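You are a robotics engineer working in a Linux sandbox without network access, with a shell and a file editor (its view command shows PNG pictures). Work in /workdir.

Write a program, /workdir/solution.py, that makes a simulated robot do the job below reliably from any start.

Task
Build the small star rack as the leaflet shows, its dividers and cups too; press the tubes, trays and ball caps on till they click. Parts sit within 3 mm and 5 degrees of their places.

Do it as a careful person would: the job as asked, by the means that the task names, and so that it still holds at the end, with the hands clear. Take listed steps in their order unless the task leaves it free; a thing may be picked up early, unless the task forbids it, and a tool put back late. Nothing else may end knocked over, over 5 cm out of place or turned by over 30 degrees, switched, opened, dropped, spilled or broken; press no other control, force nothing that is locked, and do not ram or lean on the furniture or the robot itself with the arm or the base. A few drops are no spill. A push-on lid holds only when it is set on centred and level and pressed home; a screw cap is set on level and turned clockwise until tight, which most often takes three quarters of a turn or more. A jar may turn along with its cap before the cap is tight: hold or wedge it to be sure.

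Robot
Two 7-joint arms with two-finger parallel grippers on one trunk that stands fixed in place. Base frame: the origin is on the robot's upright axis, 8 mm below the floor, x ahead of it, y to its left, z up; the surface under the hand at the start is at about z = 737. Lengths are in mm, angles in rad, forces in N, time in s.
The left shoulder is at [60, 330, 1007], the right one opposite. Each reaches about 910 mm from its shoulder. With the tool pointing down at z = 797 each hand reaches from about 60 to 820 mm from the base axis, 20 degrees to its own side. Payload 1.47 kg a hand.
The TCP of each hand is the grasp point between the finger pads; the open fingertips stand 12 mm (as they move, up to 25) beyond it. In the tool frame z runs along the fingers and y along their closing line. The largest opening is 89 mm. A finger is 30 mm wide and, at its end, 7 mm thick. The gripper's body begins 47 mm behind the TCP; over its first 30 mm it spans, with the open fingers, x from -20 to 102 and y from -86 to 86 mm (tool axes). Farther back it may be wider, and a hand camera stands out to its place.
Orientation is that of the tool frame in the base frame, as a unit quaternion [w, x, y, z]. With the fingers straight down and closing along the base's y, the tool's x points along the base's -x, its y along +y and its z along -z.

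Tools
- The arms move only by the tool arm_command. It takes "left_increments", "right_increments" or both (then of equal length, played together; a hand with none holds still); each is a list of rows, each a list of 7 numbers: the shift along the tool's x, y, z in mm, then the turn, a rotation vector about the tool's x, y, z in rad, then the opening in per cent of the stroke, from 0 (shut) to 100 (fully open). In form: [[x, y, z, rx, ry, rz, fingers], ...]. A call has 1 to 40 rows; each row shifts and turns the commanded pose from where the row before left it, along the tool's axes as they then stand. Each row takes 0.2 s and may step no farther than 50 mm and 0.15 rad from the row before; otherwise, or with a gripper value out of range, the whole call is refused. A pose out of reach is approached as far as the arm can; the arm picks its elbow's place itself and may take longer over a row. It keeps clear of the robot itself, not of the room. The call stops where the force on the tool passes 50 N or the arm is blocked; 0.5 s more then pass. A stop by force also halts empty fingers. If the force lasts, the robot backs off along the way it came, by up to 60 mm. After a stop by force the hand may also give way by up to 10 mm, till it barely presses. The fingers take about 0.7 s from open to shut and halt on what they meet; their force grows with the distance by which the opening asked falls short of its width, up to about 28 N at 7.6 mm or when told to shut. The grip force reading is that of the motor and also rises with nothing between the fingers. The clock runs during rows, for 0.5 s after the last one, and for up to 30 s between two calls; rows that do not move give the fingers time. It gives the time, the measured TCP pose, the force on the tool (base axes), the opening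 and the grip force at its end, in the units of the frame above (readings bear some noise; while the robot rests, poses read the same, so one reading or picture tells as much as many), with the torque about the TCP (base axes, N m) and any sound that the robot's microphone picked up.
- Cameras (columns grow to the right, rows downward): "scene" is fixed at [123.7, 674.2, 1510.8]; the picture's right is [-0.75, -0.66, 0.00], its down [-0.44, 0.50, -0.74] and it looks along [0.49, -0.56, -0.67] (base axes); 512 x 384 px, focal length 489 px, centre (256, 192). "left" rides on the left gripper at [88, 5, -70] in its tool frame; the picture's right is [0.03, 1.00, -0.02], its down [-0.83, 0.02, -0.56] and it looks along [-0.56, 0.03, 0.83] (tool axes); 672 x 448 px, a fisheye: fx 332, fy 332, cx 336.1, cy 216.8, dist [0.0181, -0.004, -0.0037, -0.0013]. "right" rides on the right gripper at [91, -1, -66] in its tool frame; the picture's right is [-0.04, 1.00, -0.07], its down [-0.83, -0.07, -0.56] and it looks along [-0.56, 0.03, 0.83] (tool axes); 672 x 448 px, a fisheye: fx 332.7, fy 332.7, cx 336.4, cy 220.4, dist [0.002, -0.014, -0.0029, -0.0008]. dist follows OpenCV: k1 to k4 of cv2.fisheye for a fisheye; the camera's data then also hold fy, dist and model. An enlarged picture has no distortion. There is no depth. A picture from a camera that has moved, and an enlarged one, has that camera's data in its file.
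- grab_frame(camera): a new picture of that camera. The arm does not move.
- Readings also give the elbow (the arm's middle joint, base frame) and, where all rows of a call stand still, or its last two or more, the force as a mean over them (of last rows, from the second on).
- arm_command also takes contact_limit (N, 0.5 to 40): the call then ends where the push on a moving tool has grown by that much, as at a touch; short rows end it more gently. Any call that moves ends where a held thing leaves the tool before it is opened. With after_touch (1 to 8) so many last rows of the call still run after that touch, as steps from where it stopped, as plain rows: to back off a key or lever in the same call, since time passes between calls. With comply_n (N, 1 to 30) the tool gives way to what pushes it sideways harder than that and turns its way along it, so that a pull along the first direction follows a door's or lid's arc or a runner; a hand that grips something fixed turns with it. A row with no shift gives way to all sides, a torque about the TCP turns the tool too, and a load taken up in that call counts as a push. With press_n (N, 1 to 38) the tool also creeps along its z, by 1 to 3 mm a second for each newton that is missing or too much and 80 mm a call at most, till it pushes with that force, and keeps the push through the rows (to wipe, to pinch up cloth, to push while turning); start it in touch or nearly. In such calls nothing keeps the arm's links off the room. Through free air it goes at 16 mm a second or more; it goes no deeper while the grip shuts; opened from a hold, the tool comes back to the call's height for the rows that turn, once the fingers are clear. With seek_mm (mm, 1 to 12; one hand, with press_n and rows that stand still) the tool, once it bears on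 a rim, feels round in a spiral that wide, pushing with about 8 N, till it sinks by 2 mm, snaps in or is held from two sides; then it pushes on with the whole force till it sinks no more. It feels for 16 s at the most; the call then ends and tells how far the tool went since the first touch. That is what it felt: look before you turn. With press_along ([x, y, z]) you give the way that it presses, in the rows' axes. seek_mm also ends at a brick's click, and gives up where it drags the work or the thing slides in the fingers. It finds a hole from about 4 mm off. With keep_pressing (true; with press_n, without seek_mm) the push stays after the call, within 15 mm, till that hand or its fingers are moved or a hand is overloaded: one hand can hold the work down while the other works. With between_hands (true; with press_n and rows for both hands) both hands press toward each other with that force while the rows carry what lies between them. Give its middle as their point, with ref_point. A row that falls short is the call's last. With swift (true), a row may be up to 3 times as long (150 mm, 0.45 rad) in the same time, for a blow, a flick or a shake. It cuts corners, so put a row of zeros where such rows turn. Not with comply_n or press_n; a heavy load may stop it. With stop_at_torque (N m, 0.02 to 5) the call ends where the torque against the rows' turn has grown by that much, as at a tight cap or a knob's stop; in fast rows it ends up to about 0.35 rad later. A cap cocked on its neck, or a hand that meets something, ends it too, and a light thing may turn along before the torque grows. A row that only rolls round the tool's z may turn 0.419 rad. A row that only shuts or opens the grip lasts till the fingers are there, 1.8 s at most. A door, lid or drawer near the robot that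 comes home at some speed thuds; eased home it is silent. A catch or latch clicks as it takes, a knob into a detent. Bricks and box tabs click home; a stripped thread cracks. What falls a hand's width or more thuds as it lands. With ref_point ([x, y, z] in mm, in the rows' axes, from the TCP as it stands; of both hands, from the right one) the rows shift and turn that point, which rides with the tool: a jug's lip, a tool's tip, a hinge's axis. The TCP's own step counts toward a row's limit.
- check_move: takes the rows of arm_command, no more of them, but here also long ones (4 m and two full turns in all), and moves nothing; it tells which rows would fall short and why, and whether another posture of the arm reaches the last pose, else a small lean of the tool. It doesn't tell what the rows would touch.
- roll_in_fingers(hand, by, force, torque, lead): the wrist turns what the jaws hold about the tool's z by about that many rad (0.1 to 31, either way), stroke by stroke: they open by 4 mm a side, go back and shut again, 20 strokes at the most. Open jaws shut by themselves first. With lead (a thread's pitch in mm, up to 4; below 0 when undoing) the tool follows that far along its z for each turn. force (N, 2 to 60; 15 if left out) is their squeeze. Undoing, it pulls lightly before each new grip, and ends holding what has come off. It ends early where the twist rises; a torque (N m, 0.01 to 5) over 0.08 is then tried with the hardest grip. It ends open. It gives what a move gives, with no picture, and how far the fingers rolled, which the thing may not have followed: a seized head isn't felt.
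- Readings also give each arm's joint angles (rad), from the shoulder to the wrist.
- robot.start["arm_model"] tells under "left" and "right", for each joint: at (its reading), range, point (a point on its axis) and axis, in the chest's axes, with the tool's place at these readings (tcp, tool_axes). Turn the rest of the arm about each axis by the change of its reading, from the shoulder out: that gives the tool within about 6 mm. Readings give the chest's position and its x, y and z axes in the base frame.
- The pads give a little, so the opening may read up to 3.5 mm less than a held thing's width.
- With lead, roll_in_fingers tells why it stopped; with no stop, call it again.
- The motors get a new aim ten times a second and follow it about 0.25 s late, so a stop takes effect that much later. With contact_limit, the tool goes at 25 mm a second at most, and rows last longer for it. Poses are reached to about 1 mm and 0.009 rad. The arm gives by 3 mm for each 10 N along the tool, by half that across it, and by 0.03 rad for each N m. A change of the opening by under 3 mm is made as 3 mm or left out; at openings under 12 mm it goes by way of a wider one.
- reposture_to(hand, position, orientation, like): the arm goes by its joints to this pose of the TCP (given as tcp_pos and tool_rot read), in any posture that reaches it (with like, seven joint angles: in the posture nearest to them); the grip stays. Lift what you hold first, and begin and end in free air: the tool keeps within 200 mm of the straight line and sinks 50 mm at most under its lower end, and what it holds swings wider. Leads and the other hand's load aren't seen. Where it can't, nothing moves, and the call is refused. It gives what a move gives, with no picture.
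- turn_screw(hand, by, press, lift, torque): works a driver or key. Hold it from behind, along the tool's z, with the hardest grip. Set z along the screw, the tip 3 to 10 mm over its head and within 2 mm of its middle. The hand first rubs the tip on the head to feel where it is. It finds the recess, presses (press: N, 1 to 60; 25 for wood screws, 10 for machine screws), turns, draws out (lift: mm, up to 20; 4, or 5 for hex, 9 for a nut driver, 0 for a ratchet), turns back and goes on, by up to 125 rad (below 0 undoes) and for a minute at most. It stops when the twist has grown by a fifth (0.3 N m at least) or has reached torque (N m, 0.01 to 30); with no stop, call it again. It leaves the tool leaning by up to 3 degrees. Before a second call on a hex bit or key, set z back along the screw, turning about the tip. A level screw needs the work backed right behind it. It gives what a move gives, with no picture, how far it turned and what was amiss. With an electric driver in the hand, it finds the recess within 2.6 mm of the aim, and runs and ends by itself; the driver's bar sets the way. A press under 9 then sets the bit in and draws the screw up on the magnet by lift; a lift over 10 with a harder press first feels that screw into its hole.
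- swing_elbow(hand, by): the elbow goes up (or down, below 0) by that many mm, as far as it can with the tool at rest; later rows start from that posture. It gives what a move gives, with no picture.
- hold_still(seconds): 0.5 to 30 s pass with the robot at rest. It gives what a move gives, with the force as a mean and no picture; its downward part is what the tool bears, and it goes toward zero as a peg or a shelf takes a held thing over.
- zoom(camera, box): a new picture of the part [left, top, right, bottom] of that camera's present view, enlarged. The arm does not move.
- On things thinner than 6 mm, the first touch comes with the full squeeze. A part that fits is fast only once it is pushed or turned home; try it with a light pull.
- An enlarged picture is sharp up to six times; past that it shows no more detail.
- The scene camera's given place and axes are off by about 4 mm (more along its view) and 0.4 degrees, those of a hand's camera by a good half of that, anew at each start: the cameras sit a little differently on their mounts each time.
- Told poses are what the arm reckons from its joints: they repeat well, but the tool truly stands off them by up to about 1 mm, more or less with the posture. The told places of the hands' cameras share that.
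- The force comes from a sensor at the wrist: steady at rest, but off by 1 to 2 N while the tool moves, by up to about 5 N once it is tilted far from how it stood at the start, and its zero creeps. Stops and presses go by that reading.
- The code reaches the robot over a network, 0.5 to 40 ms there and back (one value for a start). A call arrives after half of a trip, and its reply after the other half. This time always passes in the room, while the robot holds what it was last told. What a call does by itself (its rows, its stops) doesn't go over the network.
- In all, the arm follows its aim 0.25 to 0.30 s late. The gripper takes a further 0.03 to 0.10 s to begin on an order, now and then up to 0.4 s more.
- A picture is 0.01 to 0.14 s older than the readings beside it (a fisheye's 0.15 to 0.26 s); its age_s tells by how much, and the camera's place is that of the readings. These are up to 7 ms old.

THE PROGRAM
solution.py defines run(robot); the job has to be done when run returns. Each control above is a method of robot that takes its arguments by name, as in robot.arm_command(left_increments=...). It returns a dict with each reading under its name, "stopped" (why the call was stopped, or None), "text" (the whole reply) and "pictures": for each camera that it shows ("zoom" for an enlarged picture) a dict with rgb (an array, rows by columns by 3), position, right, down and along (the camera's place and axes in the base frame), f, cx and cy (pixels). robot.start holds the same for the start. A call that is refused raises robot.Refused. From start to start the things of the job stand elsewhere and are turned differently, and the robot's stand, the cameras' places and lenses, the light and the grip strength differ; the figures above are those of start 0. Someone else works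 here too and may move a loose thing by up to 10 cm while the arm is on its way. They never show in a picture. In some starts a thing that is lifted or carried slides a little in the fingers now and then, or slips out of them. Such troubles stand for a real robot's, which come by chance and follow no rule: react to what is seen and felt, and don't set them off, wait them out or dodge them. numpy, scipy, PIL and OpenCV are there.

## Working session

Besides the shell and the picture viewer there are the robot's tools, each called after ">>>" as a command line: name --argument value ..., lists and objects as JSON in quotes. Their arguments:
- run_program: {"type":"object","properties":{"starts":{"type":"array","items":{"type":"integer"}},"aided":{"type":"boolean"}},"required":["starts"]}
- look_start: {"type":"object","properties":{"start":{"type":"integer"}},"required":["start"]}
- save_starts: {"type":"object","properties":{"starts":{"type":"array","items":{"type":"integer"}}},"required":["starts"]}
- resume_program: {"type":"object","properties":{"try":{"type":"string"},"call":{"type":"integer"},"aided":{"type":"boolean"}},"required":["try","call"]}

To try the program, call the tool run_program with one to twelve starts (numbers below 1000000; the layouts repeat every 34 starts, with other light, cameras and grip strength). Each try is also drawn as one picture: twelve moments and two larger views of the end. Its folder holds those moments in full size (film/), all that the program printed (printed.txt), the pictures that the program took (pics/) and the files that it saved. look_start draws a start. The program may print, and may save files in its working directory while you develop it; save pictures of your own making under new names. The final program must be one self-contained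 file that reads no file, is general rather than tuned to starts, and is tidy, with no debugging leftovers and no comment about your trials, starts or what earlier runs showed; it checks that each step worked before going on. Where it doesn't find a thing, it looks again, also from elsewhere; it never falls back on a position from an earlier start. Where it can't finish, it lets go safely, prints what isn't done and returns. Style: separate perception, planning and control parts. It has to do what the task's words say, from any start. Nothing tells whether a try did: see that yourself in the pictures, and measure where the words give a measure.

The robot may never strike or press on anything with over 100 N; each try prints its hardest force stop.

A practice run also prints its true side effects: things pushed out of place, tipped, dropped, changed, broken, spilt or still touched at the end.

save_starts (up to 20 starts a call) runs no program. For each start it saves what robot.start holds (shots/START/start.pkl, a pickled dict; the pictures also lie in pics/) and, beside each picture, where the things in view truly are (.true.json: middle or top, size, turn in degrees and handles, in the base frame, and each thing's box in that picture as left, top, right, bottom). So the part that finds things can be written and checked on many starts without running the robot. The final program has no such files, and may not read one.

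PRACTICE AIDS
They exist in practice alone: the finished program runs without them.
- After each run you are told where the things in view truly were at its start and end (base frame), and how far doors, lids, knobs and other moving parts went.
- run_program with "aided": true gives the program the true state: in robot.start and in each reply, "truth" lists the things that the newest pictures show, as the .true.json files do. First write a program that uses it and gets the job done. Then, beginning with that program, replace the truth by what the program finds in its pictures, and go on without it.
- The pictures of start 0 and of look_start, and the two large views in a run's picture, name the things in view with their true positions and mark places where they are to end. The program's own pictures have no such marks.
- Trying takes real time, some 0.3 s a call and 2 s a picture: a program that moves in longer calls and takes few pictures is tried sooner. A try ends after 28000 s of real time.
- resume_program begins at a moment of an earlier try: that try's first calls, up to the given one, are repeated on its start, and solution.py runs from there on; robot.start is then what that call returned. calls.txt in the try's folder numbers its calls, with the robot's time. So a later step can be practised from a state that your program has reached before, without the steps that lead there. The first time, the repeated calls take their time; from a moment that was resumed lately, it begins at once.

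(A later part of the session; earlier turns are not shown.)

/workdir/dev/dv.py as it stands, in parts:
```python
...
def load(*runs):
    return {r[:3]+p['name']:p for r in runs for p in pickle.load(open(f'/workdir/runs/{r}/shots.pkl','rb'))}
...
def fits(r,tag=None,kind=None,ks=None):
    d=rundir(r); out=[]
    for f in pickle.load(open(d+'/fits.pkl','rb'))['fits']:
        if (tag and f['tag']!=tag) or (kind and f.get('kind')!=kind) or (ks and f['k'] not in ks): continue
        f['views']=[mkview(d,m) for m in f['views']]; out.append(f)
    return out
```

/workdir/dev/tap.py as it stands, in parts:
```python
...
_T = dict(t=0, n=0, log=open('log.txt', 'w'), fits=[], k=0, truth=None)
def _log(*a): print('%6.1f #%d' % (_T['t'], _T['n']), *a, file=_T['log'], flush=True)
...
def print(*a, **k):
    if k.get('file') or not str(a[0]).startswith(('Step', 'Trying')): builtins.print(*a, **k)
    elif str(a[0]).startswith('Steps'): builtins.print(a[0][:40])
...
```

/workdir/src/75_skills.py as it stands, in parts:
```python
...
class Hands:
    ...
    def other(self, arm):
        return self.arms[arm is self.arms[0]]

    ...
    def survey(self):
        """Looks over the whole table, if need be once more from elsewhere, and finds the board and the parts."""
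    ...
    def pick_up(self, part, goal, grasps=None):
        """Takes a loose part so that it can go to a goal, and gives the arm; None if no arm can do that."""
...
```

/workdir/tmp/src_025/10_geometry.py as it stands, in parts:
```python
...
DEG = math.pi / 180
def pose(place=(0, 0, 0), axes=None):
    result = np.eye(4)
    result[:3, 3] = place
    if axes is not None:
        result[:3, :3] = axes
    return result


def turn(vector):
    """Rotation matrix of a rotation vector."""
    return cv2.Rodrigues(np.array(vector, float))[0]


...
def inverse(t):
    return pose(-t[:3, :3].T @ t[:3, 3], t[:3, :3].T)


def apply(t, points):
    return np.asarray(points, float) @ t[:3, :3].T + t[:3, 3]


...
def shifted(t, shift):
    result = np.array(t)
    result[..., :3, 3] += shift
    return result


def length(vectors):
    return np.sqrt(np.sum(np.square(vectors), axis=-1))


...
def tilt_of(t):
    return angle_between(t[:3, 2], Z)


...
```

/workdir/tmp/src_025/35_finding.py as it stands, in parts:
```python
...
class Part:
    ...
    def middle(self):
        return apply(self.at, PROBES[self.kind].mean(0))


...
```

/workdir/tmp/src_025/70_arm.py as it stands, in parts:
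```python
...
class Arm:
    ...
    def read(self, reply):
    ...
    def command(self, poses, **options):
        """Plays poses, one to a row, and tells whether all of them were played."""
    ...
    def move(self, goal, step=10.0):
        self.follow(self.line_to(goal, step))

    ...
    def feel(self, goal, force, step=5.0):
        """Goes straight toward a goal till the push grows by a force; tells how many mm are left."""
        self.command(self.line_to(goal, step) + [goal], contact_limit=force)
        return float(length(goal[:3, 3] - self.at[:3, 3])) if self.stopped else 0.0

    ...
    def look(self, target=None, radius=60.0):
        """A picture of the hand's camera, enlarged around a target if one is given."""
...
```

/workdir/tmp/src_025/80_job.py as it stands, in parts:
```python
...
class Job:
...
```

View /workdir/tmp/a.png

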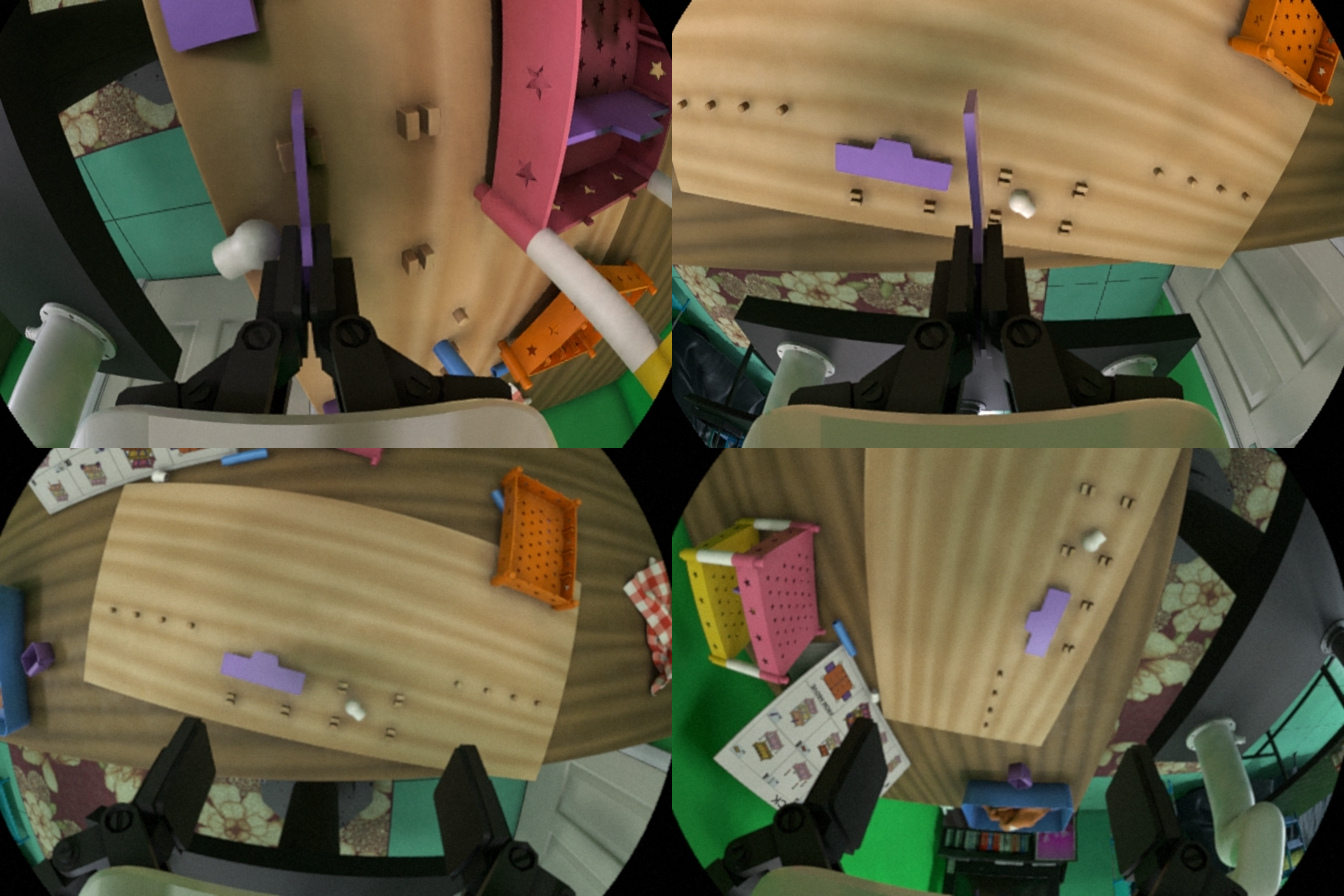

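```bash
cd /workdir && ls runs/025_start15/v02[4-7]*; python -c "
import cv2,numpy as np,glob
fs=['runs/025_start15/v%04d.jpg'%k for k in (241,254,264,271)]
ims=[cv2.imread(f) for f in fs]
print([i.shape for i in ims])
cv2.imwrite('tmp/a.png',np.vstack([np.hstack(ims[:2]),np.hstack(ims[2:])]))
"; grep -n "find\|site" runs/025_start15/log.txt | head -3 | cut -c1-1200
```

```text
runs/025_start15/v0241.jpg
runs/025_start15/v0254.jpg
runs/025_start15/v0264.jpg
runs/025_start15/v0265.jpg
runs/025_start15/v0271.jpg
runs/025_start15/v0274.jpg
runs/025_start15/v0278.jpg
[(448, 672, 3), (448, 672, 3), (448, 672, 3), (448, 672, 3)]
12:  41.5 #28 find f1 pink tray [571.  58. 780.] t0; yellow tray [588. 352. 777.] t2; orange tray [ 702. -277.  780.] t0; purple cup [379. 303. 770.] t0; purple cup [ 437. -313.  769.] t0; blue tube [ 538. -374.  800.] t0; blue tube [461. 178. 801.] t0; blue tube [472. 217. 800.] t0; blue tube [ 521. -249.  800.] t0; white tube [468. 262. 801.] t0; white tube [ 524. -218.  800.] t0; white tube [ 560. -292.  801.] t0; white tube [468. 352. 800.] t0; purple divider [391.  46. 763.] t0; purple divider [441.  45. 763.] t0; purple divider [420. -90. 763.] t0; purple divider [ 460. -108.  763.] t0; white cap [391. -91. 753.] t83; white cap [ 602. -414.  746.] t82; white cap [417. 226. 754.] t82; white cap [412. 165. 757.] t0 missing {}
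16:  41.5 #28 site [566.   -4.7 744.3] r[ 0. -0. 96.] from [571.5  58.1 743.4] r[   0.1    0.1 -156.4] board [551.1  -6.3 744.3] r[0. 0. 6.]
299: 462.6 #316 find f54 purple divider [509.  83. 746.] t89 missing {}
```

View /workdir/tmp/a.png

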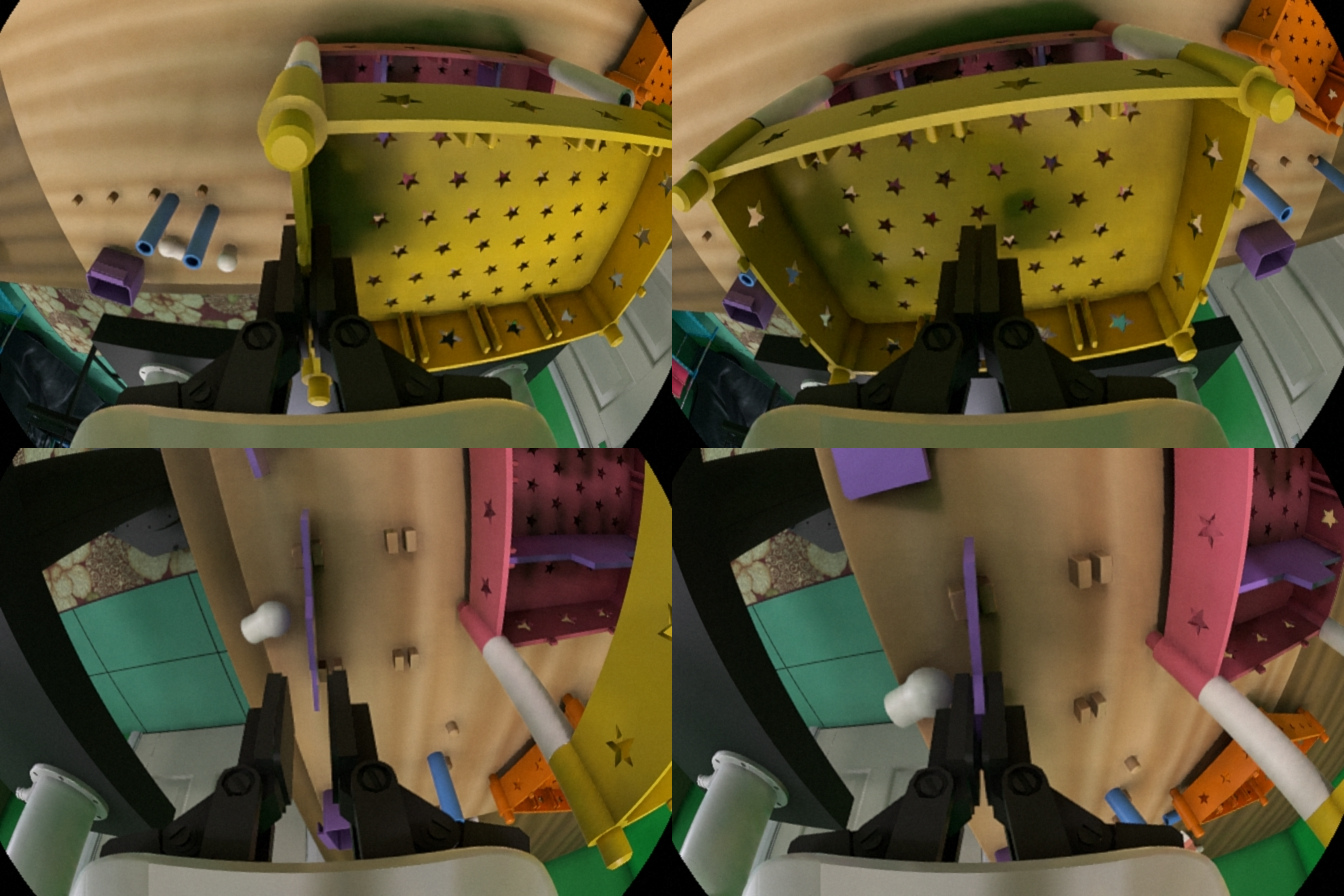

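```bash
cd /workdir; cat mkres mk; grep -n "STEP" runs/025_start15/log.txt | head -4; cat src/20_models.py
```

```text
#!/bin/bash
# mkres RUN START CALL : build a program that resumes from the job state saved at that call
cd /workdir
python - $1 $2 $3 <<'PY'
import sys,pickle,base64
r=pickle.load(open('/workdir/runs/%03d_start%s/fits.pkl'%(int(sys.argv[1]),sys.argv[2]),'rb'))['states']
if int(sys.argv[3]) not in r: print('states at',list(r)); sys.exit(1)
open('tmp/res.py','w').write('''
import base64
_S = pickle.loads(base64.b64decode(%r))
def _arm_init(s, robot, side):
    mount, told, aim, asked, busy, lens = _S['arms'][side == 'right']
    s.robot, s.side, s.chain, s.load, s.busy, s.clicks = robot, side, Chain(_S['model'], side), None, busy, 0; s.failures = []
    s.read(robot.hold_still(seconds=0.5)); s.aim, s.asked, s.mount, s.told_mount = aim, asked, mount, told
    s.lens = View.__new__(View); s.lens.__dict__.update(lens)
Arm.__init__ = _arm_init
def _survey(s):
    s.scene.board = _S['board']
    for c, k, at, seat, home in _S['parts']:
        p = Part(c, k, at); p.seat, p.home = seat, home; s.scene.parts.append(p)
Hands.survey = _survey
''' % base64.b64encode(pickle.dumps(r[int(sys.argv[3])])))
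PY
[ $? = 0 ] && cat $4 </dev/null >> tmp/res.py && ./mk tmp/res.py
#!/bin/bash
cd /workdir
if [ "$1" = final ]; then cat src/*.py | sed -e :a -e '/^\n*$/{$d;N;ba' -e '}' > solution.py; else cat src/*.py dev/tap.py $1 > solution.py; fi
python -m py_compile solution.py
14:  41.5 #28 == STEP 1 pink tray cpu 22
39: 101.5 #50 == STEP 2 purple divider cpu 26
63: 131.3 #71 == STEP 2 purple divider cpu 27
87: 161.8 #92 == STEP 3 white tube cpu 29
# ======================================================================================
# MODELS: the kit and the hand. A part's origin is the middle of its foot, its z points up.
# ======================================================================================

POSTS = np.array([(88.0, 60.0), (-88.0, 60.0), (-88.0, -60.0), (88.0, -60.0)])
PEG, FLOOR_TOP, RIM, TRAY_HEIGHT = 12.0, 16.0, 48.0, 60.0
SLOT_PITCH, RIB_TOP = 40.0, 44.0
TUBE_LENGTH, TUBE_RADIUS = 70.0, 8.0
TIER = RIM + TUBE_LENGTH - PEG
BALL_HEIGHT, BALL_RADIUS, SLEEVE_RADIUS = 17.5, 10.5, 8.35
BALL = Z * BALL_HEIGHT
DIVIDER_HEIGHT = 43.0
CUP_HEIGHT, HOOK_GAP_X, HOOK_UNDERSIDE, HOOK_LIP = 46.0, -21.5, 43.0, 31.0
BOARD_HALF, BOARD_THICKNESS, BOARD_GUESS = np.array((175.0, 400.0)), 8.0, 737.0
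STROKE = 88.8


def star(centre, across, up, outer, inner):
    return [centre + (inner if k % 2 else outer) * (math.sin(k * math.pi / 5) * across + math.cos(k * math.pi / 5) * up)
            for k in range(10)]


def rounded_rectangle(a, b, radius, centre=(0, 0, 0), first=X, second=Y):
    """Corners of a rounded rectangle with half sides a and b, starting on the side of +first."""
    corners = []
    for k, (u, v) in enumerate(((1, 1), (-1, 1), (-1, -1), (1, -1))):
        for angle in np.linspace(k, k + 1, 4) * math.pi / 2:
            corners.append(centre + (u * (a - radius) + radius * math.cos(angle)) * first
                           + (v * (b - radius) + radius * math.sin(angle)) * second)
    return corners


def tray_shape():
    shape = Shape().box((-88, 88), (-60, 60), (PEG, FLOOR_TOP))
    for x, y in POSTS:
        shape.rod(x, y, (PEG, RIM), 8).rod(x, y, (RIM, 58.5), 5).rod(x, y, (1.5, PEG), 5).rod(x, y, (0, TRAY_HEIGHT), 3.5, False)
        for z, radius in ((1.5, 5), (PEG, 8), (RIM, 8), (58.5, 5), (TRAY_HEIGHT, 3.5)):
            shape.ring(x, y, z, radius)
    for side in (-1, 1):
        shape.box((-88, 88), (side * 58.5, side * 61.5), (PEG, RIM)).box((side * 86.5, side * 89.5), (-60, 60), (PEG, RIM))
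        for out, z in ((-1.5, FLOOR_TOP), (-1.5, RIM), (1.5, RIM), (1.5, PEG)):
            shape.edge([(-80, side * (60 + out), z), (80, side * (60 + out), z)])
            shape.edge([(side * (88 + out), -52, z), (side * (88 + out), 52, z)])
        for out in (-1.5, 1.5):
            for x in (-60, -20, 20, 60):
                shape.edge(star(np.array((x, side * (60 + out), 32)), X, Z, 7.7, 3.3), True, 2.5)
            for y in (-33, 0, 33):
                shape.edge(star(np.array((side * (88 + out), y, 32)), Y, Z, 7.7, 3.3), True, 2.5)
        for x in (-SLOT_PITCH, 0, SLOT_PITCH):
            shape.box((x - 4.9, x + 4.9), (side * 53.5, side * 58.5), (FLOOR_TOP, RIB_TOP))
        for y in (-24.5, 24.5):
            shape.box((side * 86.5, side * 89.5), (y - 2.5, y + 2.5), (RIM, RIM + 4))
    for row in range(6):
        for column in range(7 - row % 2):
            centre = np.array((20 * (column - 3 + row % 2 / 2), 17.5 * (row - 2.5), FLOOR_TOP))
            shape.edge(star(centre, X, Y, 5.2, 2.0), True, 1.8)
    return shape


def tube_shape():
    shape = Shape().rod(0, 0, (0, TUBE_LENGTH), TUBE_RADIUS)
    for z in (0, TUBE_LENGTH):
        shape.ring(0, 0, z, TUBE_RADIUS, 50).ring(0, 0, z, 6.1, 24).ring(0, 0, z + (0.1 if z == 0 else -0.1), 5.5, 16)
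    return shape


def cap_shape():
    shape = Shape().rod(0, 0, (0, 12), SLEEVE_RADIUS).ball((0, 0, BALL_HEIGHT), BALL_RADIUS)
    return shape.ring(0, 0, 0, SLEEVE_RADIUS, 50).ring(0, 0, 0, 6.1, 24)


def divider_shape():
    half = [(56.5, 0), (57.9, 2), (57.9, 30), (20, 30), (15, DIVIDER_HEIGHT)]
    contour = half + [(-y, z) for y, z in half[::-1]]
    shape = Shape().box((-1.55, 1.55), (-57.9, 57.9), (0, 30)).box((-1.55, 1.55), (-15, 15), (30, DIVIDER_HEIGHT))
    shape.box((-1.55, 1.55), (-17.5, 17.5), (30, 36.5))
    for x in (-1.55, 1.55):
        shape.edge([(x, y, z) for y, z in contour], True)
    for y, z in contour:
        shape.edge([(-1.55, y, z), (1.55, y, z)])
    return shape


def cup_shape():
    """The hook is on the side of -x."""
    shape = Shape().box((-17.2, 17.2), (-26.3, 26.3), (0, 2))
    shape.edge(rounded_rectangle(19, 28, 5, Z * 45.3), True).edge(rounded_rectangle(17.2, 26.3, 3.5, Z * 45.5), True)
    shape.edge(rounded_rectangle(19, 28, 5, Z * 1.2), True)
    for side in (-1, 1):
        shape.box((side * 17.2, side * 19), (-24, 24), (0, 45.5)).box((-15, 15), (side * 26.3, side * 28), (0, 45.5))
        shape.edge([(-24, side * 20, HOOK_LIP), (-24, side * 20, HOOK_UNDERSIDE), (-19.5, side * 20, HOOK_UNDERSIDE)])
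        for end in (-1, 1):
            shape.solid((side * 16.8, end * 25.8, 22.75), (0.9, 2.6, 22.75), axes=turn(Z * side * end * math.pi / 4))
    shape.box((-26.6, -19), (-20, 20), (HOOK_UNDERSIDE, 45.5)).box((-26, -24), (-20, 20), (HOOK_LIP, HOOK_UNDERSIDE))
    shape.edge([(-20, -20, 45.5), (-26.6, -20, 45.5), (-26.6, 20, 45.5), (-20, 20, 45.5)])
    return shape.edge([(-26, -20, 43), (-26, -20, HOOK_LIP), (-26, 20, HOOK_LIP), (-26, 20, 43)])


def board_shape():
    """The board that the kit lies on; its origin is the middle of its top."""
    a, b = BOARD_HALF
    shape = Shape().box((-a, a), (-b, b), (-BOARD_THICKNESS, 0))
    return shape.edge([(a, b, 0), (-a, b, 0), (-a, -b, 0), (a, -b, 0)], True, 5.0)


def stands_shape():
    """The small blocks and pegs that are fixed to the board."""
    shape = Shape()
    for x, y in itertools.product((-85, -135), (-115, -35, 35, 115)):
        shape.box((x - 10, x + 10), (y - 7, y + 7), (0, 13))
    for side, y in itertools.product((-1, 1), (195, 245, 295, 345)):
        shape.rod(-45, side * y, (0, 13), 6, False)
    return shape


SHAPES = {"tray": tray_shape(), "tube": tube_shape(), "cap": cap_shape(), "divider": divider_shape(), "cup": cup_shape()}
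BOARD, STANDS = board_shape(), stands_shape()
SKINS = {kind: shape.skin(1.0) for kind, shape in SHAPES.items()}
HULLS = {kind: shape.skin(9.0) for kind, shape in SHAPES.items()}
ROUND = ("tube", "cap")
# The moves that bring each kind onto itself.
SYMMETRIES = {"tray": spins(2), "divider": spins(2), "cup": spins(1), "cap": spins(24),
              "tube": np.concatenate([spins(24), pose(Z * TUBE_LENGTH, turn(Y * math.pi)) @ spins(24)])}


def nearest_like(kind, goal, at):
    """Of the poses in which a part looks as it does at a goal, the one nearest to a given pose."""
    goal = max(goal @ SYMMETRIES[kind], key=lambda other: np.sum(other[:3, :3] * at[:3, :3]))
    return pose(goal[:3, 3], swing(at[:3, 2], goal[:3, 2]) @ at[:3, :3]) if kind in ROUND else goal


def offset_between(kind, a, b):
    """How far the most displaced point of a part is apart in two poses."""
    return length(apply(nearest_like(kind, a, b), HULLS[kind]) - apply(b, HULLS[kind])).max()


class Step:
    """A step of the leaflet: parts of one colour and kind, and their seats in the frame of the base tray."""

    def __init__(self, colour, kind, tier, seats):
        self.colour, self.kind, self.tier = colour, kind, tier
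        self.seats = [shifted(seat, Z * tier * TIER) for seat in seats]

    def takes(self, part):
        return (part.colour, part.kind) == (self.colour, self.kind)


ON_POSTS = [pose((x, y, RIM)) for x, y in POSTS]
IN_OUTER_SLOTS = [pose((x, 0, FLOOR_TOP)) for x in (-SLOT_PITCH, SLOT_PITCH)]
IN_MIDDLE_SLOT = [pose(Z * FLOOR_TOP)]
ON_SHORT_WALLS = [level_pose(0, 0, 0, yaw) @ pose((POSTS[0, 0] - HOOK_GAP_X, 0, RIM - HOOK_UNDERSIDE)) for yaw in (0, math.pi)]
LEAFLET = [
    Step("pink", "tray", 0, [pose()]),
    Step("purple", "divider", 0, IN_OUTER_SLOTS),
    Step("white", "tube", 0, ON_POSTS),
    Step("yellow", "tray", 1, [pose()]),
    Step("purple", "divider", 1, IN_MIDDLE_SLOT),
    Step("blue", "tube", 1, ON_POSTS),
    Step("orange", "tray", 2, [pose()]),
    Step("purple", "divider", 2, IN_MIDDLE_SLOT),
    Step("white", "cap", 2, ON_POSTS),
    Step("purple", "cup", 2, ON_SHORT_WALLS),
]
# What the kit holds, with the parts that are easiest to tell apart first.
KIT = {("pink", "tray"): 1, ("yellow", "tray"): 1, ("orange", "tray"): 1, ("purple", "cup"): 2,
       ("blue", "tube"): 4, ("white", "tube"): 4, ("purple", "divider"): 4, ("white", "cap"): 4}


def fingertip(opening):
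    """How far the fingertips stand beyond the TCP at an opening; they swing on 55 mm links."""
    return math.sqrt(55 ** 2 - (35.47 - (STROKE - opening) / 2) ** 2) - 30.04


def finger_shape(opening):
    """Both finger plates with their pads, in the tool frame."""
    shape, tip = Shape(), fingertip(opening)
    for side in (-1, 1):
        face, inner, outer = (side * (opening / 2 + depth) for depth in (0.0, 2.0, 7.0))
        shape.edge(rounded_rectangle(14.55, 20.4, 2.9, np.array((0, face, tip - 21.8)), X, Z), True)
        shape.box((-14.5, 14.5), (face, inner), (tip - 39.3, tip - 4.3)).box((-11.6, 11.6), (face, inner), (tip - 42.2, tip - 1.4))
        for y in (inner, outer):
            nose = rounded_rectangle(15.9, 21, 4, np.array((0, y, tip - 21)), X, Z)[:8]
            shape.edge([(15.9, y, tip - 40)] + nose + [(-15.9, y, tip - 40)])
        shape.box((-15.9, 15.9), (inner, outer), (tip - 42, tip - 4)).box((-11.9, 11.9), (inner, outer), (tip - 4, tip))
        shape.box((-9.5, 9.5), (outer, side * (opening / 2 + 13.5)), (tip - 44, tip - 10))
        shape.flanks.append((np.array((11.9, inner, tip - 4)), np.array((11.9, outer, tip - 4)), 4.0))
    return shape


def hand_shape(opening, mount):
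    """The whole hand as solids in the tool frame; mount is the pose of its camera there."""
    shape, tip = finger_shape(opening), fingertip(opening)
    elbow = np.array((44 + 0.42 * opening, -43 - 0.25 * opening))
    for side in (-1, 1):
        knuckle = np.array((opening / 2 + 11, tip - 44))
        span = elbow - knuckle
        centre = (knuckle + elbow) / 2
        shape.solid((0, side * centre[0], centre[1]), (14, length(span) / 2 + 9, 10),
                    axes=turn(X * side * math.atan2(span[1], span[0])))
    shape.box((-27, 27), (-52, 52), (-80, -47)).box((-35, 35), (-52, 52), (-148, -80)).box((-57, -34), (-18, 18), (-119, -77))
    shape.rod(0, 0, (-185, -148), 42, False).box((-12, 12), (-54, 54), (-175, -152))
    shape.solid(apply(mount, (0, 0, -14)), (13, 13, 12), axes=mount[:3, :3])
    return shape.solid((60, mount[1, 3], -103), (34, 6, 6), axes=turn(Y * -32 * DEG))
```

```bash
cd /workdir && cat dev/dv.py | head -40; cat > tmp/t.py <<'E'
exec(open('/workdir/dev/dv.py').read())
import glob
seen={}
for d in sorted(glob.glob('/workdir/runs/0[12]*_start*/fits.pkl')):
    s=int(d.split('start')[-1].split('/')[0])
    try: st=pickle.load(open(d,'rb'))['states']
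    except Exception: continue
    if st and min(st)<60 and min(st)>10: seen[s]=st[min(st)]
for s in sorted(seen):
    S=seen[s]; out=[]
    for c,k,at,seat,home in S['parts']:
        if k=='divider':
            l=inverse(S['board'])@at
            # stands in divider frame
            P=apply(inverse(l),np.array([(x,y,0.) for x in (-85,-135) for y in (-115,-35,35,115)]))
            near=[('%.0f@%.0f'%(p[0],p[1])) for p in P if abs(p[1])<66 and abs(p[0])<14]
            out.append('%s%s'%('t%d '%(tilt_of(l)/DEG) if tilt_of(l)>.03 else '',','.join(near) or '-'))
    print(s,' | '.join(out))
E
OMP_NUM_THREADS=1 python tmp/t.py
```

```text
"""dev helper: loads src parts into one namespace"""
import glob,pickle,json,sys,time,os
for _f in sorted(glob.glob('/workdir/src/*.py')): exec(compile(open(_f).read(),_f,'exec'))
np.set_printoptions(precision=2,suppress=True,linewidth=170)
def load(*runs):
    return {r[:3]+p['name']:p for r in runs for p in pickle.load(open(f'/workdir/runs/{r}/shots.pkl','rb'))}
def save(f,ims,cols=None):
    cols=cols or len(ims); h=max(i.shape[0] for i in ims); w=max(i.shape[1] for i in ims)
    M=np.zeros((h*((len(ims)+cols-1)//cols),w*cols,3),np.uint8)
    for k,i in enumerate(ims): M[k//cols*h:k//cols*h+i.shape[0],k%cols*w:k%cols*w+i.shape[1]]=i if i.ndim==3 else i[...,None]
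    cv2.imwrite(f if f[0]=='/' else '/workdir/tmp/'+f,M[...,::-1])
def overlay(view,items,s=1,crop=None,most=1500):
    im=cv2.resize(view.rgb,None,fx=s,fy=s,interpolation=cv2.INTER_CUBIC); allp=[]
    for k,(sh,at) in enumerate(items):
        p,t=visible_edges(sh,at,view,most)
        if len(p)==0: continue
        u=(view.project(apply(at,p))+0.5)*s-0.5; allp.append(u)
        for q in np.round(u).astype(int): im[q[1],q[0]]=[(0,255,255),(255,255,255),(0,255,0)][0]
    if crop and allp:
        u=np.vstack(allp); lo=np.maximum(u.min(0)-crop,0).astype(int); hi=(u.max(0)+crop).astype(int); im=im[lo[1]:hi[1],lo[0]:hi[0]]
    return im
def fitdims(make,P,free,obs,iters=8,reaches=None,percam=(0.3,0.03),handeye=True,posesig=None,verbose=True):
    """obs: list of dict(at=pose, views=[View]); fits the dims, the poses, a common hand-eye change and small per-view changes"""
    P=dict(P); reaches=reaches or [2,1.5,1,1,0.7,0.5,0.4,0.4,0.3,0.3]
    views=[v for o in obs for v in o['views']]; nv=len(views); nd=len(free); no=len(obs); n=nd+6*no+6+6*nv
    HE=np.zeros(6); PV=np.zeros((nv,6)); base=[v.camera.copy() for v in views]; P0=dict(P)
    for reach in reaches:
        N=np.zeros((n,n)); g=np.zeros(n); res=[]; j=0
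        for io,o in enumerate(obs):
            at=o['at']; mk=o.get('make',make); sh=mk(P); alt=[mk({**P,k:P[k]+1e-4}) for k in free]
            for v in o['views']:
                eye=apply(inverse(at),v.eye); p,t=sh.outline(eye)
                ok=v.holds(v.project(apply(at,p)),6)&(length(np.cross(unit(p-eye),t))>0.3); idx=np.flatnonzero(ok); idx=idx[~sh.hides(p[idx],eye)]; idx=idx[~v.blockers.hides(apply(at,p[idx]),v.eye,1.0)]
                if len(idx)>5:
                    W=apply(at,p[idx]); off,w,sl=edge_terms(v,W,t[idx]@at[:3,:3].T,reach)
                    J=np.zeros((len(idx),n))
                    for k,a in enumerate(alt):
                        q=a.outline(eye)[0]
                        if len(q)==len(p): J[:,k]=(sl*((q[idx]-p[idx])@at[:3,:3].T)).sum(1)*1e4
                    J[:,nd+6*io:nd+6*io+6]=(sl[:,None]@Freedom(at,[1]*3,[1]*3).slopes(W))[:,0]
0 -12@55 | -14@-37,14@38 | 11@27 | -13@-43
1 - | - | -12@37,14@-39 | -0@-40,0@40
2 13@-15 | -12@38,13@-38 | 1@40,0@-40 | 1@39,1@-41
3 - | -11@-40,-13@40 | 10@13 | -0@-41,-0@39
4 -11@38,11@-39 | - | - | -0@39,0@-41
5 - | 12@60,12@-20 | - | -
6 - | -12@40 | 13@58 | -
7 3@-64 | 0@40,0@-40 | -14@23 | 0@39,0@-41
8 12@51 | - | -13@44 | -
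9 -14@-38,13@37 | 12@14 | -12@-44 | -1@-54,-0@26
10 0@40,0@-40 | -12@-28 | -11@-36 | -10@-29
11 13@-23 | - | -13@15,0@-64 | 0@40,0@-40
12 10@22,14@-58 | 0@-40,0@40 | -1@-40,-0@40 | -0@-39,0@41
13 10@22 | - | -10@60 | -0@-40,-0@40
14 - | - | 12@-50 | -0@-40,0@40
15 - | 12@-31 | -10@45,0@-34 | 14@-25
```

```bash
cd /workdir && cat > tmp/x.py <<'E'
def _build(job):
    h = job.hands; h.survey()
    part = min((p for p in job.scene.parts if p.kind == 'divider'), key=lambda p: length(p.middle[:2] - (420, -90)))
    def lift(arm, least=0):
        def say(tag):
            r = _T['reply']; _log(tag, arm.at[:3, 3], 'F', arm.force, 'M', np.array(r[arm.side + '_wrist_torque']) * 1000, 'open', arm.opening)
        say('grip'); start = arm.aim
        for k in range(6):
            arm.command([shifted(arm.aim, Z * 2)] * 3); say('up')
        arm.look()
        arm.move(start, 2); say('back')
        arm.feel(shifted(start, Z * 18), 3.0, 2.0); say('felt')
        arm.move(start, 2); say('back')
        at = arm.aim @ arm.load.held
        for side in (1, -1):
            pivot = at @ pose((0, side * 56, 0))
            for a in (2, 4, 6, 8, 10, 12):
                arm.command([pivot @ pose(axes=turn(X * -side * a * DEG)) @ inverse(pivot) @ start] * 3); say('rock %d %d pivot %s' % (side, a, pivot[:2, 3]))
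            arm.look(); h.other(arm).look(at[:3, 3], 90)
            arm.feel(shifted(arm.aim, Z * 18), 3.0, 2.0); say('felt %s' % bool(arm.stopped))
            if not arm.stopped: break
            arm.move(start, 3); say('back')
        arm.look()
        raise RuntimeError('end')
    h.lift_clear = lift
    h.pick_up(part, None)
Job.build = _build
Job.leave = lambda s: None
E
./mkres 25 15 28 tmp/x.py
```

```text
(no output)
```

>>> resume_program --try "025_start15" --call 28

```text
start 15: the program ran to its end; ended at 77 s after 32 calls; force stops 0; side effects: mini divider3 is still touched; picture: runs/026_start15/film.png
truly, at the start (base frame, mm): pink star tray middle [572.0, 57.0, 774.0], turned -156.0 degrees; purple divider middle [441.0, 44.0, 766.0], turned -160.0 degrees; purple divider middle [391.0, 45.0, 766.0], turned -167.0 degrees; purple divider middle [460.0, -110.0, 766.0], turned -169.0 degrees; purple divider middle [420.0, -90.0, 766.0], turned 179.0 degrees; purple hanging cup middle [383.0, 301.0, 767.0], turned 165.0 degrees; purple hanging cup middle [434.0, -314.0, 767.0], turned 13.0 degrees; yellow star tray middle [589.0, 351.0, 771.0], turned 91.0 degrees; orange star tray middle [702.0, -278.0, 774.0], turned -22.0 degrees; white tube middle [525.0, -219.0, 779.0], turned 162.0 degrees; white tube middle [560.0, -293.0, 779.0], turned 156.0 degrees; white tube middle [469.0, 261.0, 779.0], turned -146.0 degrees; white tube middle [469.0, 351.0, 779.0], turned -77.0 degrees; blue tube middle [462.0, 176.0, 779.0], turned 108.0 degrees; blue tube middle [521.0, -250.0, 779.0], turned 48.0 degrees; blue tube middle [473.0, 216.0, 779.0], turned -132.0 degrees
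truly, at the end (base frame, mm): pink star tray middle [571.0, 55.0, 774.0], turned -156.0 degrees; purple divider middle [440.0, 42.0, 766.0], turned -160.0 degrees; purple divider middle [390.0, 42.0, 766.0], turned -167.0 degrees; purple divider middle [460.0, -112.0, 766.0], turned -169.0 degrees; purple divider middle [421.0, -96.0, 795.0], turned 179.0 degrees; purple hanging cup middle [382.0, 298.0, 767.0], turned 165.0 degrees; purple hanging cup middle [434.0, -316.0, 767.0], turned 13.0 degrees; yellow star tray middle [589.0, 351.0, 771.0], turned 91.0 degrees; orange star tray middle [702.0, -280.0, 774.0], turned -22.0 degrees; white tube middle [525.0, -221.0, 779.0], turned 162.0 degrees; white tube middle [561.0, -295.0, 779.0], turned 156.0 degrees; white tube middle [468.0, 259.0, 779.0], turned -146.0 degrees; white tube middle [467.0, 349.0, 779.0], turned -77.0 degrees; blue tube middle [461.0, 174.0, 779.0], turned 108.0 degrees; blue tube middle [522.0, -252.0, 779.0], turned 48.0 degrees; blue tube middle [472.0, 214.0, 779.0], turned -132.0 degrees
RuntimeError: end
wall 71 sim 77 cpu 1 calls 32
```

```bash
cd /workdir && d=$(ls -d runs/* | tail -1); echo $d; cat $d/log.txt | cut -c1-160 | sed -E 's/ +/ /g'
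```

```text
runs/026_start15
 42.5 #1 hold_still {'seconds': 0.5}
 43.5 #2 hold_still {'seconds': 0.5}
 43.5 #2 pick? purple divider [420. -90. 763.] right grasp 7 w3 lean 0 slant -0.00 cost 1.3
 47.6 #4 go r 15 [420. -89.7 851.3] tilt 0 spin -91 err [-0. -0.2 0. ] r[ 0.1 -0.2 -0. ] q3 0.6
 47.6 #6 refit purple divider f1 True s0.82 [420.2 -91.2 743.9] tilt 0 moved [ 0.2 -1.6 -0.3] r[ 0.1 0.3 -0. ]
 47.6 #6 pick? purple divider [420. -91. 763.] right grasp 7 w3 lean 0 slant -0.00 cost 1.2
 49.0 #7 go r 1 [420.8 -91.5 851.4] tilt 0 spin -91 err [ 0.4 -0.2 0.1] r[-0. 0.2 -0.2] q3 0.6
 52.4 #8 feel r 5.0 left 0.0 off [ 0.2 -0.3 -0.4] r[-0. 0.4 -0.2] F [ 0.1 0.2 -0.1]
 53.3 #9 opening 0 -> 2.9 F [0.5 0.3 0.1]
 53.3 #9 grip [420.5 -91.7 788.9] F [0.5 0.3 0.1] M [-60. -50. 40.] open 2.9
 54.5 #10 up [420.4 -91.7 789.2] F [ 1.5 1.5 -4.4] M [-100. -80. 40.] open 2.9
 55.7 #11 up [420.2 -91.9 790. ] F [ 2.5 1.9 -8.4] M [-230. -100. 40.] open 2.9
 56.9 #12 up [420.2 -92. 790.8] F [ 2.4 1.8 -10. ] M [-290. -80. 40.] open 2.9
 58.1 #13 up [420.2 -92.1 793. ] F [ 2.2 1.7 -10.8] M [-300. -80. 60.] open 2.9
 59.2 #14 up [420.2 -92.1 794.6] F [ 2.3 1.8 -10.9] M [-320. -100. 60.] open 2.9
 60.4 #15 up [419.9 -91.9 796.6] F [ 2.5 0.9 -10.8] M [-350. -130. 60.] open 2.9
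 65.4 #20 go r 6 [419.9 -90.6 790.3] tilt 0 spin -91 err [-0.5 0.7 1. ] r[ 0.3 -0.3 0. ] q3 0.5
 65.4 #20 back [419.9 -90.6 790.3] F [-7. -3.4 9.7] M [ 50. 250. 0.] open 2.9
 66.6 #21 feel r 3.0 left 17.6 off [ -0.6 0.8 -17.5] r[ 0. -0.4 0. ] F [-2.4 -0.8 -0.9]
 66.6 #21 felt [419.8 -90.5 789.8] F [-2.4 -0.8 -0.9] M [-10. 70. 0.] open 2.9
 67.6 #22 go r 1 [419.9 -90.5 789.8] tilt 0 spin -91 err [-0.5 0.8 0.5] r[ 0.1 -0.3 0.2] q3 0.5
 67.6 #22 back [419.9 -90.5 789.8] F [-3.6 0. 1.7] M [ 10. 140. 0.] open 2.9
 68.8 #23 rock 1 2 pivot [ 418.9 -146.9] [420. -91.5 789.7] F [-2. 3.8 -3.8] M [-300. 110. -60.] open 3.2
 70.0 #24 rock 1 4 pivot [ 418.9 -146.9] [420.2 -94.1 791.1] F [-0.8 2.7 -6. ] M [-320. 60. -30.] open 2.9
 71.2 #25 rock 1 6 pivot [ 418.9 -146.9] [419.9 -96.4 792.3] F [-0.9 1.5 -7.5] M [-280. 40. 10.] open 2.9
 72.4 #26 rock 1 8 pivot [ 418.9 -146.9] [420.6 -97.8 797.2] F [-4.1 0.7 -0.3] M [ 40. 270. -160.] open 3.2
 73.5 #27 rock 1 10 pivot [ 418.9 -146.9] [420.8 -99.8 799. ] F [-3.2 0.8 -0.4] M [ 10. 150. -110.] open 3.2
 74.7 #28 rock 1 12 pivot [ 418.9 -146.9] [ 420.6 -101.9 800.4] F [-3.9 0.1 -0.6] M [ -10. 190. -120.] open 3.2
 77.4 #31 feel r 3.0 left 0.0 off [ 0.3 -0.1 -0.1] r[-0.1 -0.1 -0.1] F [-0.1 0.1 0.2]
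 77.4 #31 felt False [ 420.5 -102. 817.8] F [-0.1 0.1 0.2] M [ 0. -10. 0.] open 2.9
 77.4 #32 Traceback (most recent call last):
 File "solution.py", line 2646, in run
 try: _run(_Tap(robot))
 ~~~~^^^^^^^^^^^^^
 File "solution.py", line 2560, in run
 job.build()
 ~~~~~~~~~^^
 File "solution.py", line 2688, in _build
 h.pick_up(part, None)
 ~~~~~~~~~^^^^^^^^^^^^
 File "solution.py", line 2258, in pick_up
 self.lift_clear(arm)
 ~~~~~~~~~~~~~~~^^^^^
 File "solution.py", line 2686, in lift
 raise RuntimeError('end')
RuntimeError: end
```

```bash
cd /workdir; ./lg 25 7 700 735 all | cut -c1-170 | head -40; echo; ./lg 25 12 675 682 | cut -c1-170 | head -20; grep "find f1 " runs/025_start12/log.txt | grep -o "white cap.*"; grep site runs/025_start12/log.txt
```

```text
 701.2 #556 go r 10 [376.8 -489.3 872.1] tilt 13 spin 90 err [-0.4 0.4 -0.4] r[-0.2 0 0.2] q3 -0.1
 701.2 #558 refit white cap f107 True s0.97 [375.1 -521.6 751.4] tilt 83 moved [-0.2 0 -0.3] r[26 -14.5 4.8]
 701.2 #558 pick? white cap [386 -528 753.] right grasp 17 w21 lean 27 slant -0.00 cost 3.7
 705.6 #560 go r 13 [391.2 -531.1 852.] tilt 26 spin 151 err [0.2 -0.9 -0.4] r[0.2 -0.2 0.1] q3 -0.3
 705.6 #562 refit white cap f108 True s0.58 [374.7 -522.1 751.4] tilt 83 moved [-0.5 -0.4 0.] r[0 0 0.9]
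 705.6 #562 pick? white cap [386 -528 753.] right grasp 17 w21 lean 27 slant 0.00 cost 3.5
 707.5 #563 go r 1 [390.8 -530.6 851.9] tilt 26 spin 152 err [0.2 -0.1 -0.5] r[0.2 -0.3 -0.] q3 -0.3
 711.4 #564 feel r 5.0 left 0.0 off [-0.6 -0.1 -1.] r[-0.1 0.2 -0.1] F [-0.1 -0.1 0.4]
 712.5 #565 opening 0 -> 19.9 F [-0.2 0 0.7]
 715.1 #566 go r 9 [389.6 -530.5 854.] tilt 27 spin 152 err [-1 0 -0.2] r[-0.1 0.2 -0.1] q3 -0.3
 715.1 #568 held cap f109 s0.88 n100 moved [-0.3 0.3 -0.5] r[-1.5 -0.2 1.5]
 715.1 #568 SEAT
 722.1 #571 go r 22 [595.8 -236.8 1051.4] tilt 55 spin -87 err [-1.6 0.9 -1.1] r[-0.4 0.1 0.] q3 0.1
 722.1 #573 rack f110 True s0.91 moved [2 0.1 -0.4] r[0.2 -0.2 0.2] tilt 0.28
 722.1 #573 held cap f111 s0.89 n108 moved [-0.4 0.9 -0.8] r[-101.9 2 63.2]
 726.1 #576 settle 3 [-0.2 0.2 1.8] r[-0.1 -0.2 0.1]
 728.8 #577 feel r 10.0 left 0.0 off [0.1 -0.2 -0.4] r[-0.1 -0.2 0.1] F [-0.5 0.2 0.5]
 728.8 #579 held cap f112 s0.73 n232 moved [-0.6 0 -1.6] r[-9.9 -168 3.2]
 728.8 #579 RECOVER the white cap has moved in the hand
 731.0 #580 go r 3 [599.5 -237.2 1047.7] tilt 57 spin -89 err [-0.2 0.4 -0.1] r[-0.1 -0.2 0.1] q3 0.1
 731.0 #580 == STEP 9 white cap cpu 68
 731.0 #580 SEAT
 731.0 #580 RECOVER the white cap can't be put down as it is held
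 731.0 #580 == STEP 9 white cap cpu 71
 731.0 #580 SEAT
 731.0 #580 RECOVER the white cap can't be put down as it is held
 731.0 #580 == STEP 9 white cap cpu 73
 731.0 #580 SEAT
 731.0 #580 RECOVER the white cap can't be put down as it is held
 731.0 #580 == STEP 9 white cap cpu 76
 731.0 #580 SEAT
 731.0 #580 RECOVER the white cap can't be put down as it is held
 731.0 #580 == STEP 9 white cap cpu 79
 731.0 #580 SEAT
 731.0 #580 RECOVER the white cap can't be put down as it is held
 731.0 #580 == STEP 9 white cap cpu 81
 731.0 #580 SEAT
 731.0 #580 RECOVER the white cap can't be put down as it is held
 731.0 #580 == STEP 9 white cap cpu 84
 731.0 #580 SEAT

 681.1 #520 refit white cap f95 True s0.82 [283.2 -168.9 754.6] tilt 143 moved [-13 0.1 22.6] r[18.1 141.5 -1.4]
 681.1 #520 pick? white cap [291 -170 745.] None
 681.1 #520 RELAY white cap
 681.1 #520 RECOVER no hand can get at the white cap
 681.1 #520 == STEP 9 white cap cpu 67
white cap [ 329. -263.  749.] t82; white cap [477. 221. 749.] t83; white cap [378. 200. 752.] t0; white cap [ 296. -169.  745.] t0 missing {}
  42.4 #29 site [514.9   6.1 739.9] r[-0.   0.  90.2] from [570.9  29.4 739.7] r[  -0.2   -0.2 -118.5] board [484.9   6.  739.9] r[-0.  -0.   0.2]
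```

```bash
cd /workdir && ./lg 25 3 775 949 | grep -v "      F \| F \[.*\] \[" | cut -c1-150 | head -90;  grep "find f1 " runs/025_start3/log.txt | grep -o "white cap.*"; grep site runs/025_start3/log.txt
```

```text
 784.8 #583 refit white cap f107 True s0.94 [324.4 -230.2 725.3] tilt 48 moved [0.7 -1.1 -1.2] r[-2 -0.1 -1.2]
 784.8 #583 pick? white cap [334 -229 734.] right grasp 13 w21 lean 2 slant -0.00 cost 9.9
 791.0 #585 feel r 5.0 left 0.0 off [0.2 -0.7 -1.2] r[-0.3 0.1 -0.2] F [0.2 -0.2 0.]
 794.8 #589 held cap f108 s0.99 n210 moved [-1.4 -0.2 -1.4] r[-7.5 0.1 -3.3]
 794.8 #589 SEAT
 800.1 #591 HEARD thud
 800.1 #591 STOP stopped in row 19 (right hand): the held thing left the tool; the commanded pose is now the measured one
 800.1 #591 RECOVER the white cap is not in the right hand
 800.1 #591 == STEP 9 white cap cpu 83
 802.5 #593 HEARD thud, thud
 802.5 #594 find f109 missing {('white', 'cap'): 1}
 802.5 #594 STUDY
 823.5 #606 tumbled f110 white [390 -172.7 738.9] None
 827.7 #609 find f111 white cap [621 -547 731.] t82 missing {}
 839.5 #614 refit white cap f112 True s0.88 [577.5 191.1 737.3] tilt 83 moved [-0.2 0.9 0.] r[-61.8 -101.8 14.5]
 839.5 #614 pick? white cap [571 180 739.] None
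 839.5 #614 RELAY white cap
 839.5 #614 pick? white cap [571 180 739.] left grasp 18 w21 lean 0 slant 0.00 cost 2.6
 852.2 #618 refit white cap f113 True s0.70 [577.9 189.8 737.3] tilt 83 moved [0.4 -1.3 0.] r[0 0 -0.2]
 852.2 #618 pick? white cap [571 179 739.] left grasp 18 w21 lean 0 slant -0.00 cost 2.6
 858.0 #620 feel l 5.0 left 0.0 off [-0.8 -0.1 0.4] r[-0.3 0.1 -0.1] F [0.3 0 0.4]
 861.6 #624 held cap f114 s0.86 n236 moved [1 0 1.2] r[1.4 0.4 0.1]
 861.6 #624 SET_DOWN
 872.4 #629 held cap f115 s0.91 n238 moved [-0.1 -0.3 2.2] r[-169 -0.1 -18.9]
 877.9 #631 feel l 4.0 left 0.0 off [-0.7 0.8 -0.6] r[-0.2 -0.2 0.2] F [0.3 -0.1 0.]
 879.5 #632 feel l 2.5 left 4.5 off [-0.6 0.9 4.3] r[-0.2 -0.2 0.2] F [0.6 -0.2 0.4]
 886.6 #638 refit white cap f116 True s0.93 [498.3 183.2 737.3] tilt 83 moved [-1 0.1 0.] r[7.2 13 2.4]
 886.6 #638 pick? white cap [504 194 739.] left grasp 11 w21 lean 49 slant 0.00 cost 2.1
 890.3 #642 refit white cap f117 True s0.94 [498.3 183.6 737.3] tilt 83 moved [0.1 0.4 0.] r[0 0 -1.4]
 890.3 #642 pick? white cap [505 194 739.] left grasp 11 w21 lean 49 slant 0.00 cost 2.0
 896.4 #644 feel l 5.0 left 0.0 off [-0.3 0.1 0.5] r[0.1 0.2 -0.] F [0.4 0.1 0.1]
 899.9 #648 held cap f118 s0.89 n146 moved [-0.9 0 1.2] r[1.6 -3.6 -0.9]
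 899.9 #648 SEAT
 906.2 #652 rack f119 True s0.86 moved [0.5 0.8 -0.5] r[0.1 -0.2 0.3] tilt 0.06
 906.2 #652 held cap f120 s0.96 n142 moved [-0.6 -1.4 0.3] r[-38.5 3.9 -62.9]
 909.8 #655 settle 3 [-0.1 0.3 1.8] r[-0.3 0 0.1]
 912.6 #656 feel l 10.0 left 0.0 off [0.2 -0.3 -0.4] r[0.1 0 -0.1] F [0.6 -0.2 0.1]
 912.6 #658 held cap f121 s0.95 n142 moved [0 -0.2 0.] r[-2.4 0 -2.7]
 915.8 #660 FINISH
 915.8 #660 PRESS
 929.3 #664 reposture_to {'hand': 'left', 'position': [561.2, 478.9, 1115.2], 'orientation': [np.float64(0.16198104932577848), np.float64(0.6899192841
 933.9 #668 rack f122 True s0.89 moved [-0.4 -0.1 -0.4] r[-0.2 0.1 0.1] tilt 0.11
 937.1 #670 feel r 3.0 left 6.1 off [-0.3 0.1 6.1] r[-0.1 -0.1 -0.1] F [0 -0.3 0.5]
 940.5 #672 HEARD snap
 943.2 #674 == STEP 9 white cap cpu 103
 948.6 #679 refit white cap f123 True s0.68 [615.4 -542.3 756.1] tilt 91 moved [-14.9 -4 26.9] r[11.6 -45.2 101.3]
 948.6 #679 pick? white cap [626 -549 756.] None
 948.6 #679 RELAY white cap
 948.6 #679 RECOVER no hand can get at the white cap
 948.6 #679 == STEP 9 white cap cpu 109
 948.6 #679 pick? white cap [626 -549 756.] None
 948.6 #679 RELAY white cap
 948.6 #679 RECOVER no hand can get at the white cap
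 948.6 #679 == STEP 9 white cap cpu 115
 948.6 #679 pick? white cap [626 -549 756.] None
 948.6 #679 RELAY white cap
 948.6 #679 RECOVER no hand can get at the white cap
 948.6 #679 == STEP 9 white cap cpu 120
 948.6 #679 pick? white cap [626 -549 756.] None
 948.6 #679 RELAY white cap
 948.6 #679 RECOVER no hand can get at the white cap
 948.6 #679 == STEP 9 white cap cpu 125
 948.6 #679 pick? white cap [626 -549 756.] None
 948.6 #679 RELAY white cap
 948.6 #679 RECOVER no hand can get at the white cap
 948.6 #679 == STEP 9 white cap cpu 130
 948.6 #679 pick? white cap [626 -549 756.] None
 948.6 #679 RELAY white cap
 948.6 #679 RECOVER no hand can get at the white cap
 948.6 #679 == STEP 9 white cap cpu 135
 948.6 #679 pick? white cap [626 -549 756.] None
 948.6 #679 RELAY white cap
 948.6 #679 RECOVER no hand can get at the white cap
 948.6 #679 == STEP 9 white cap cpu 140
 948.6 #679 pick? white cap [626 -549 756.] None
 948.6 #679 RELAY white cap
 948.6 #679 RECOVER no hand can get at the white cap
 948.6 #679 == STEP 9 white cap cpu 146
 948.6 #679 pick? white cap [626 -549 756.] None
 948.6 #679 RELAY white cap
 948.6 #679 RECOVER no hand can get at the white cap
 948.6 #679 == STEP 9 white cap cpu 151
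 948.6 #679 pick? white cap [626 -549 756.] None
 948.6 #679 RELAY white cap
 948.6 #679 RECOVER no hand can get at the white cap
 948.6 #679 == STEP 9 white cap cpu 157
 948.6 #679 pick? white cap [626 -549 756.] None
 948.6 #679 RELAY white cap
 948.6 #679 RECOVER no hand can get at the white cap
 948.6 #679 == STEP 9 white cap cpu 162
white cap [571. 180. 739.] t82; white cap [378. 215. 738.] t83; white cap [ 408. -162.  739.] t83; white cap [ 333. -228.  734.] t0 missing {}
  40.6 #27 site [542.3 -12.6 728.9] r[-0.   0.  92.1] from [603.9  13.7 728.7] r[  0.1  -0.5 -79.2] board [503.3  26.  728.9] r[-0.   0.   2.1]
 140.1 #78 site [541.9 -12.  728.9] r[  0.  -0. -88.] from [541.9 -12.  728.9] r[  0.  -0. -88.] board [503.3  26.  728.9] r[-0.   0.   2.1]
```

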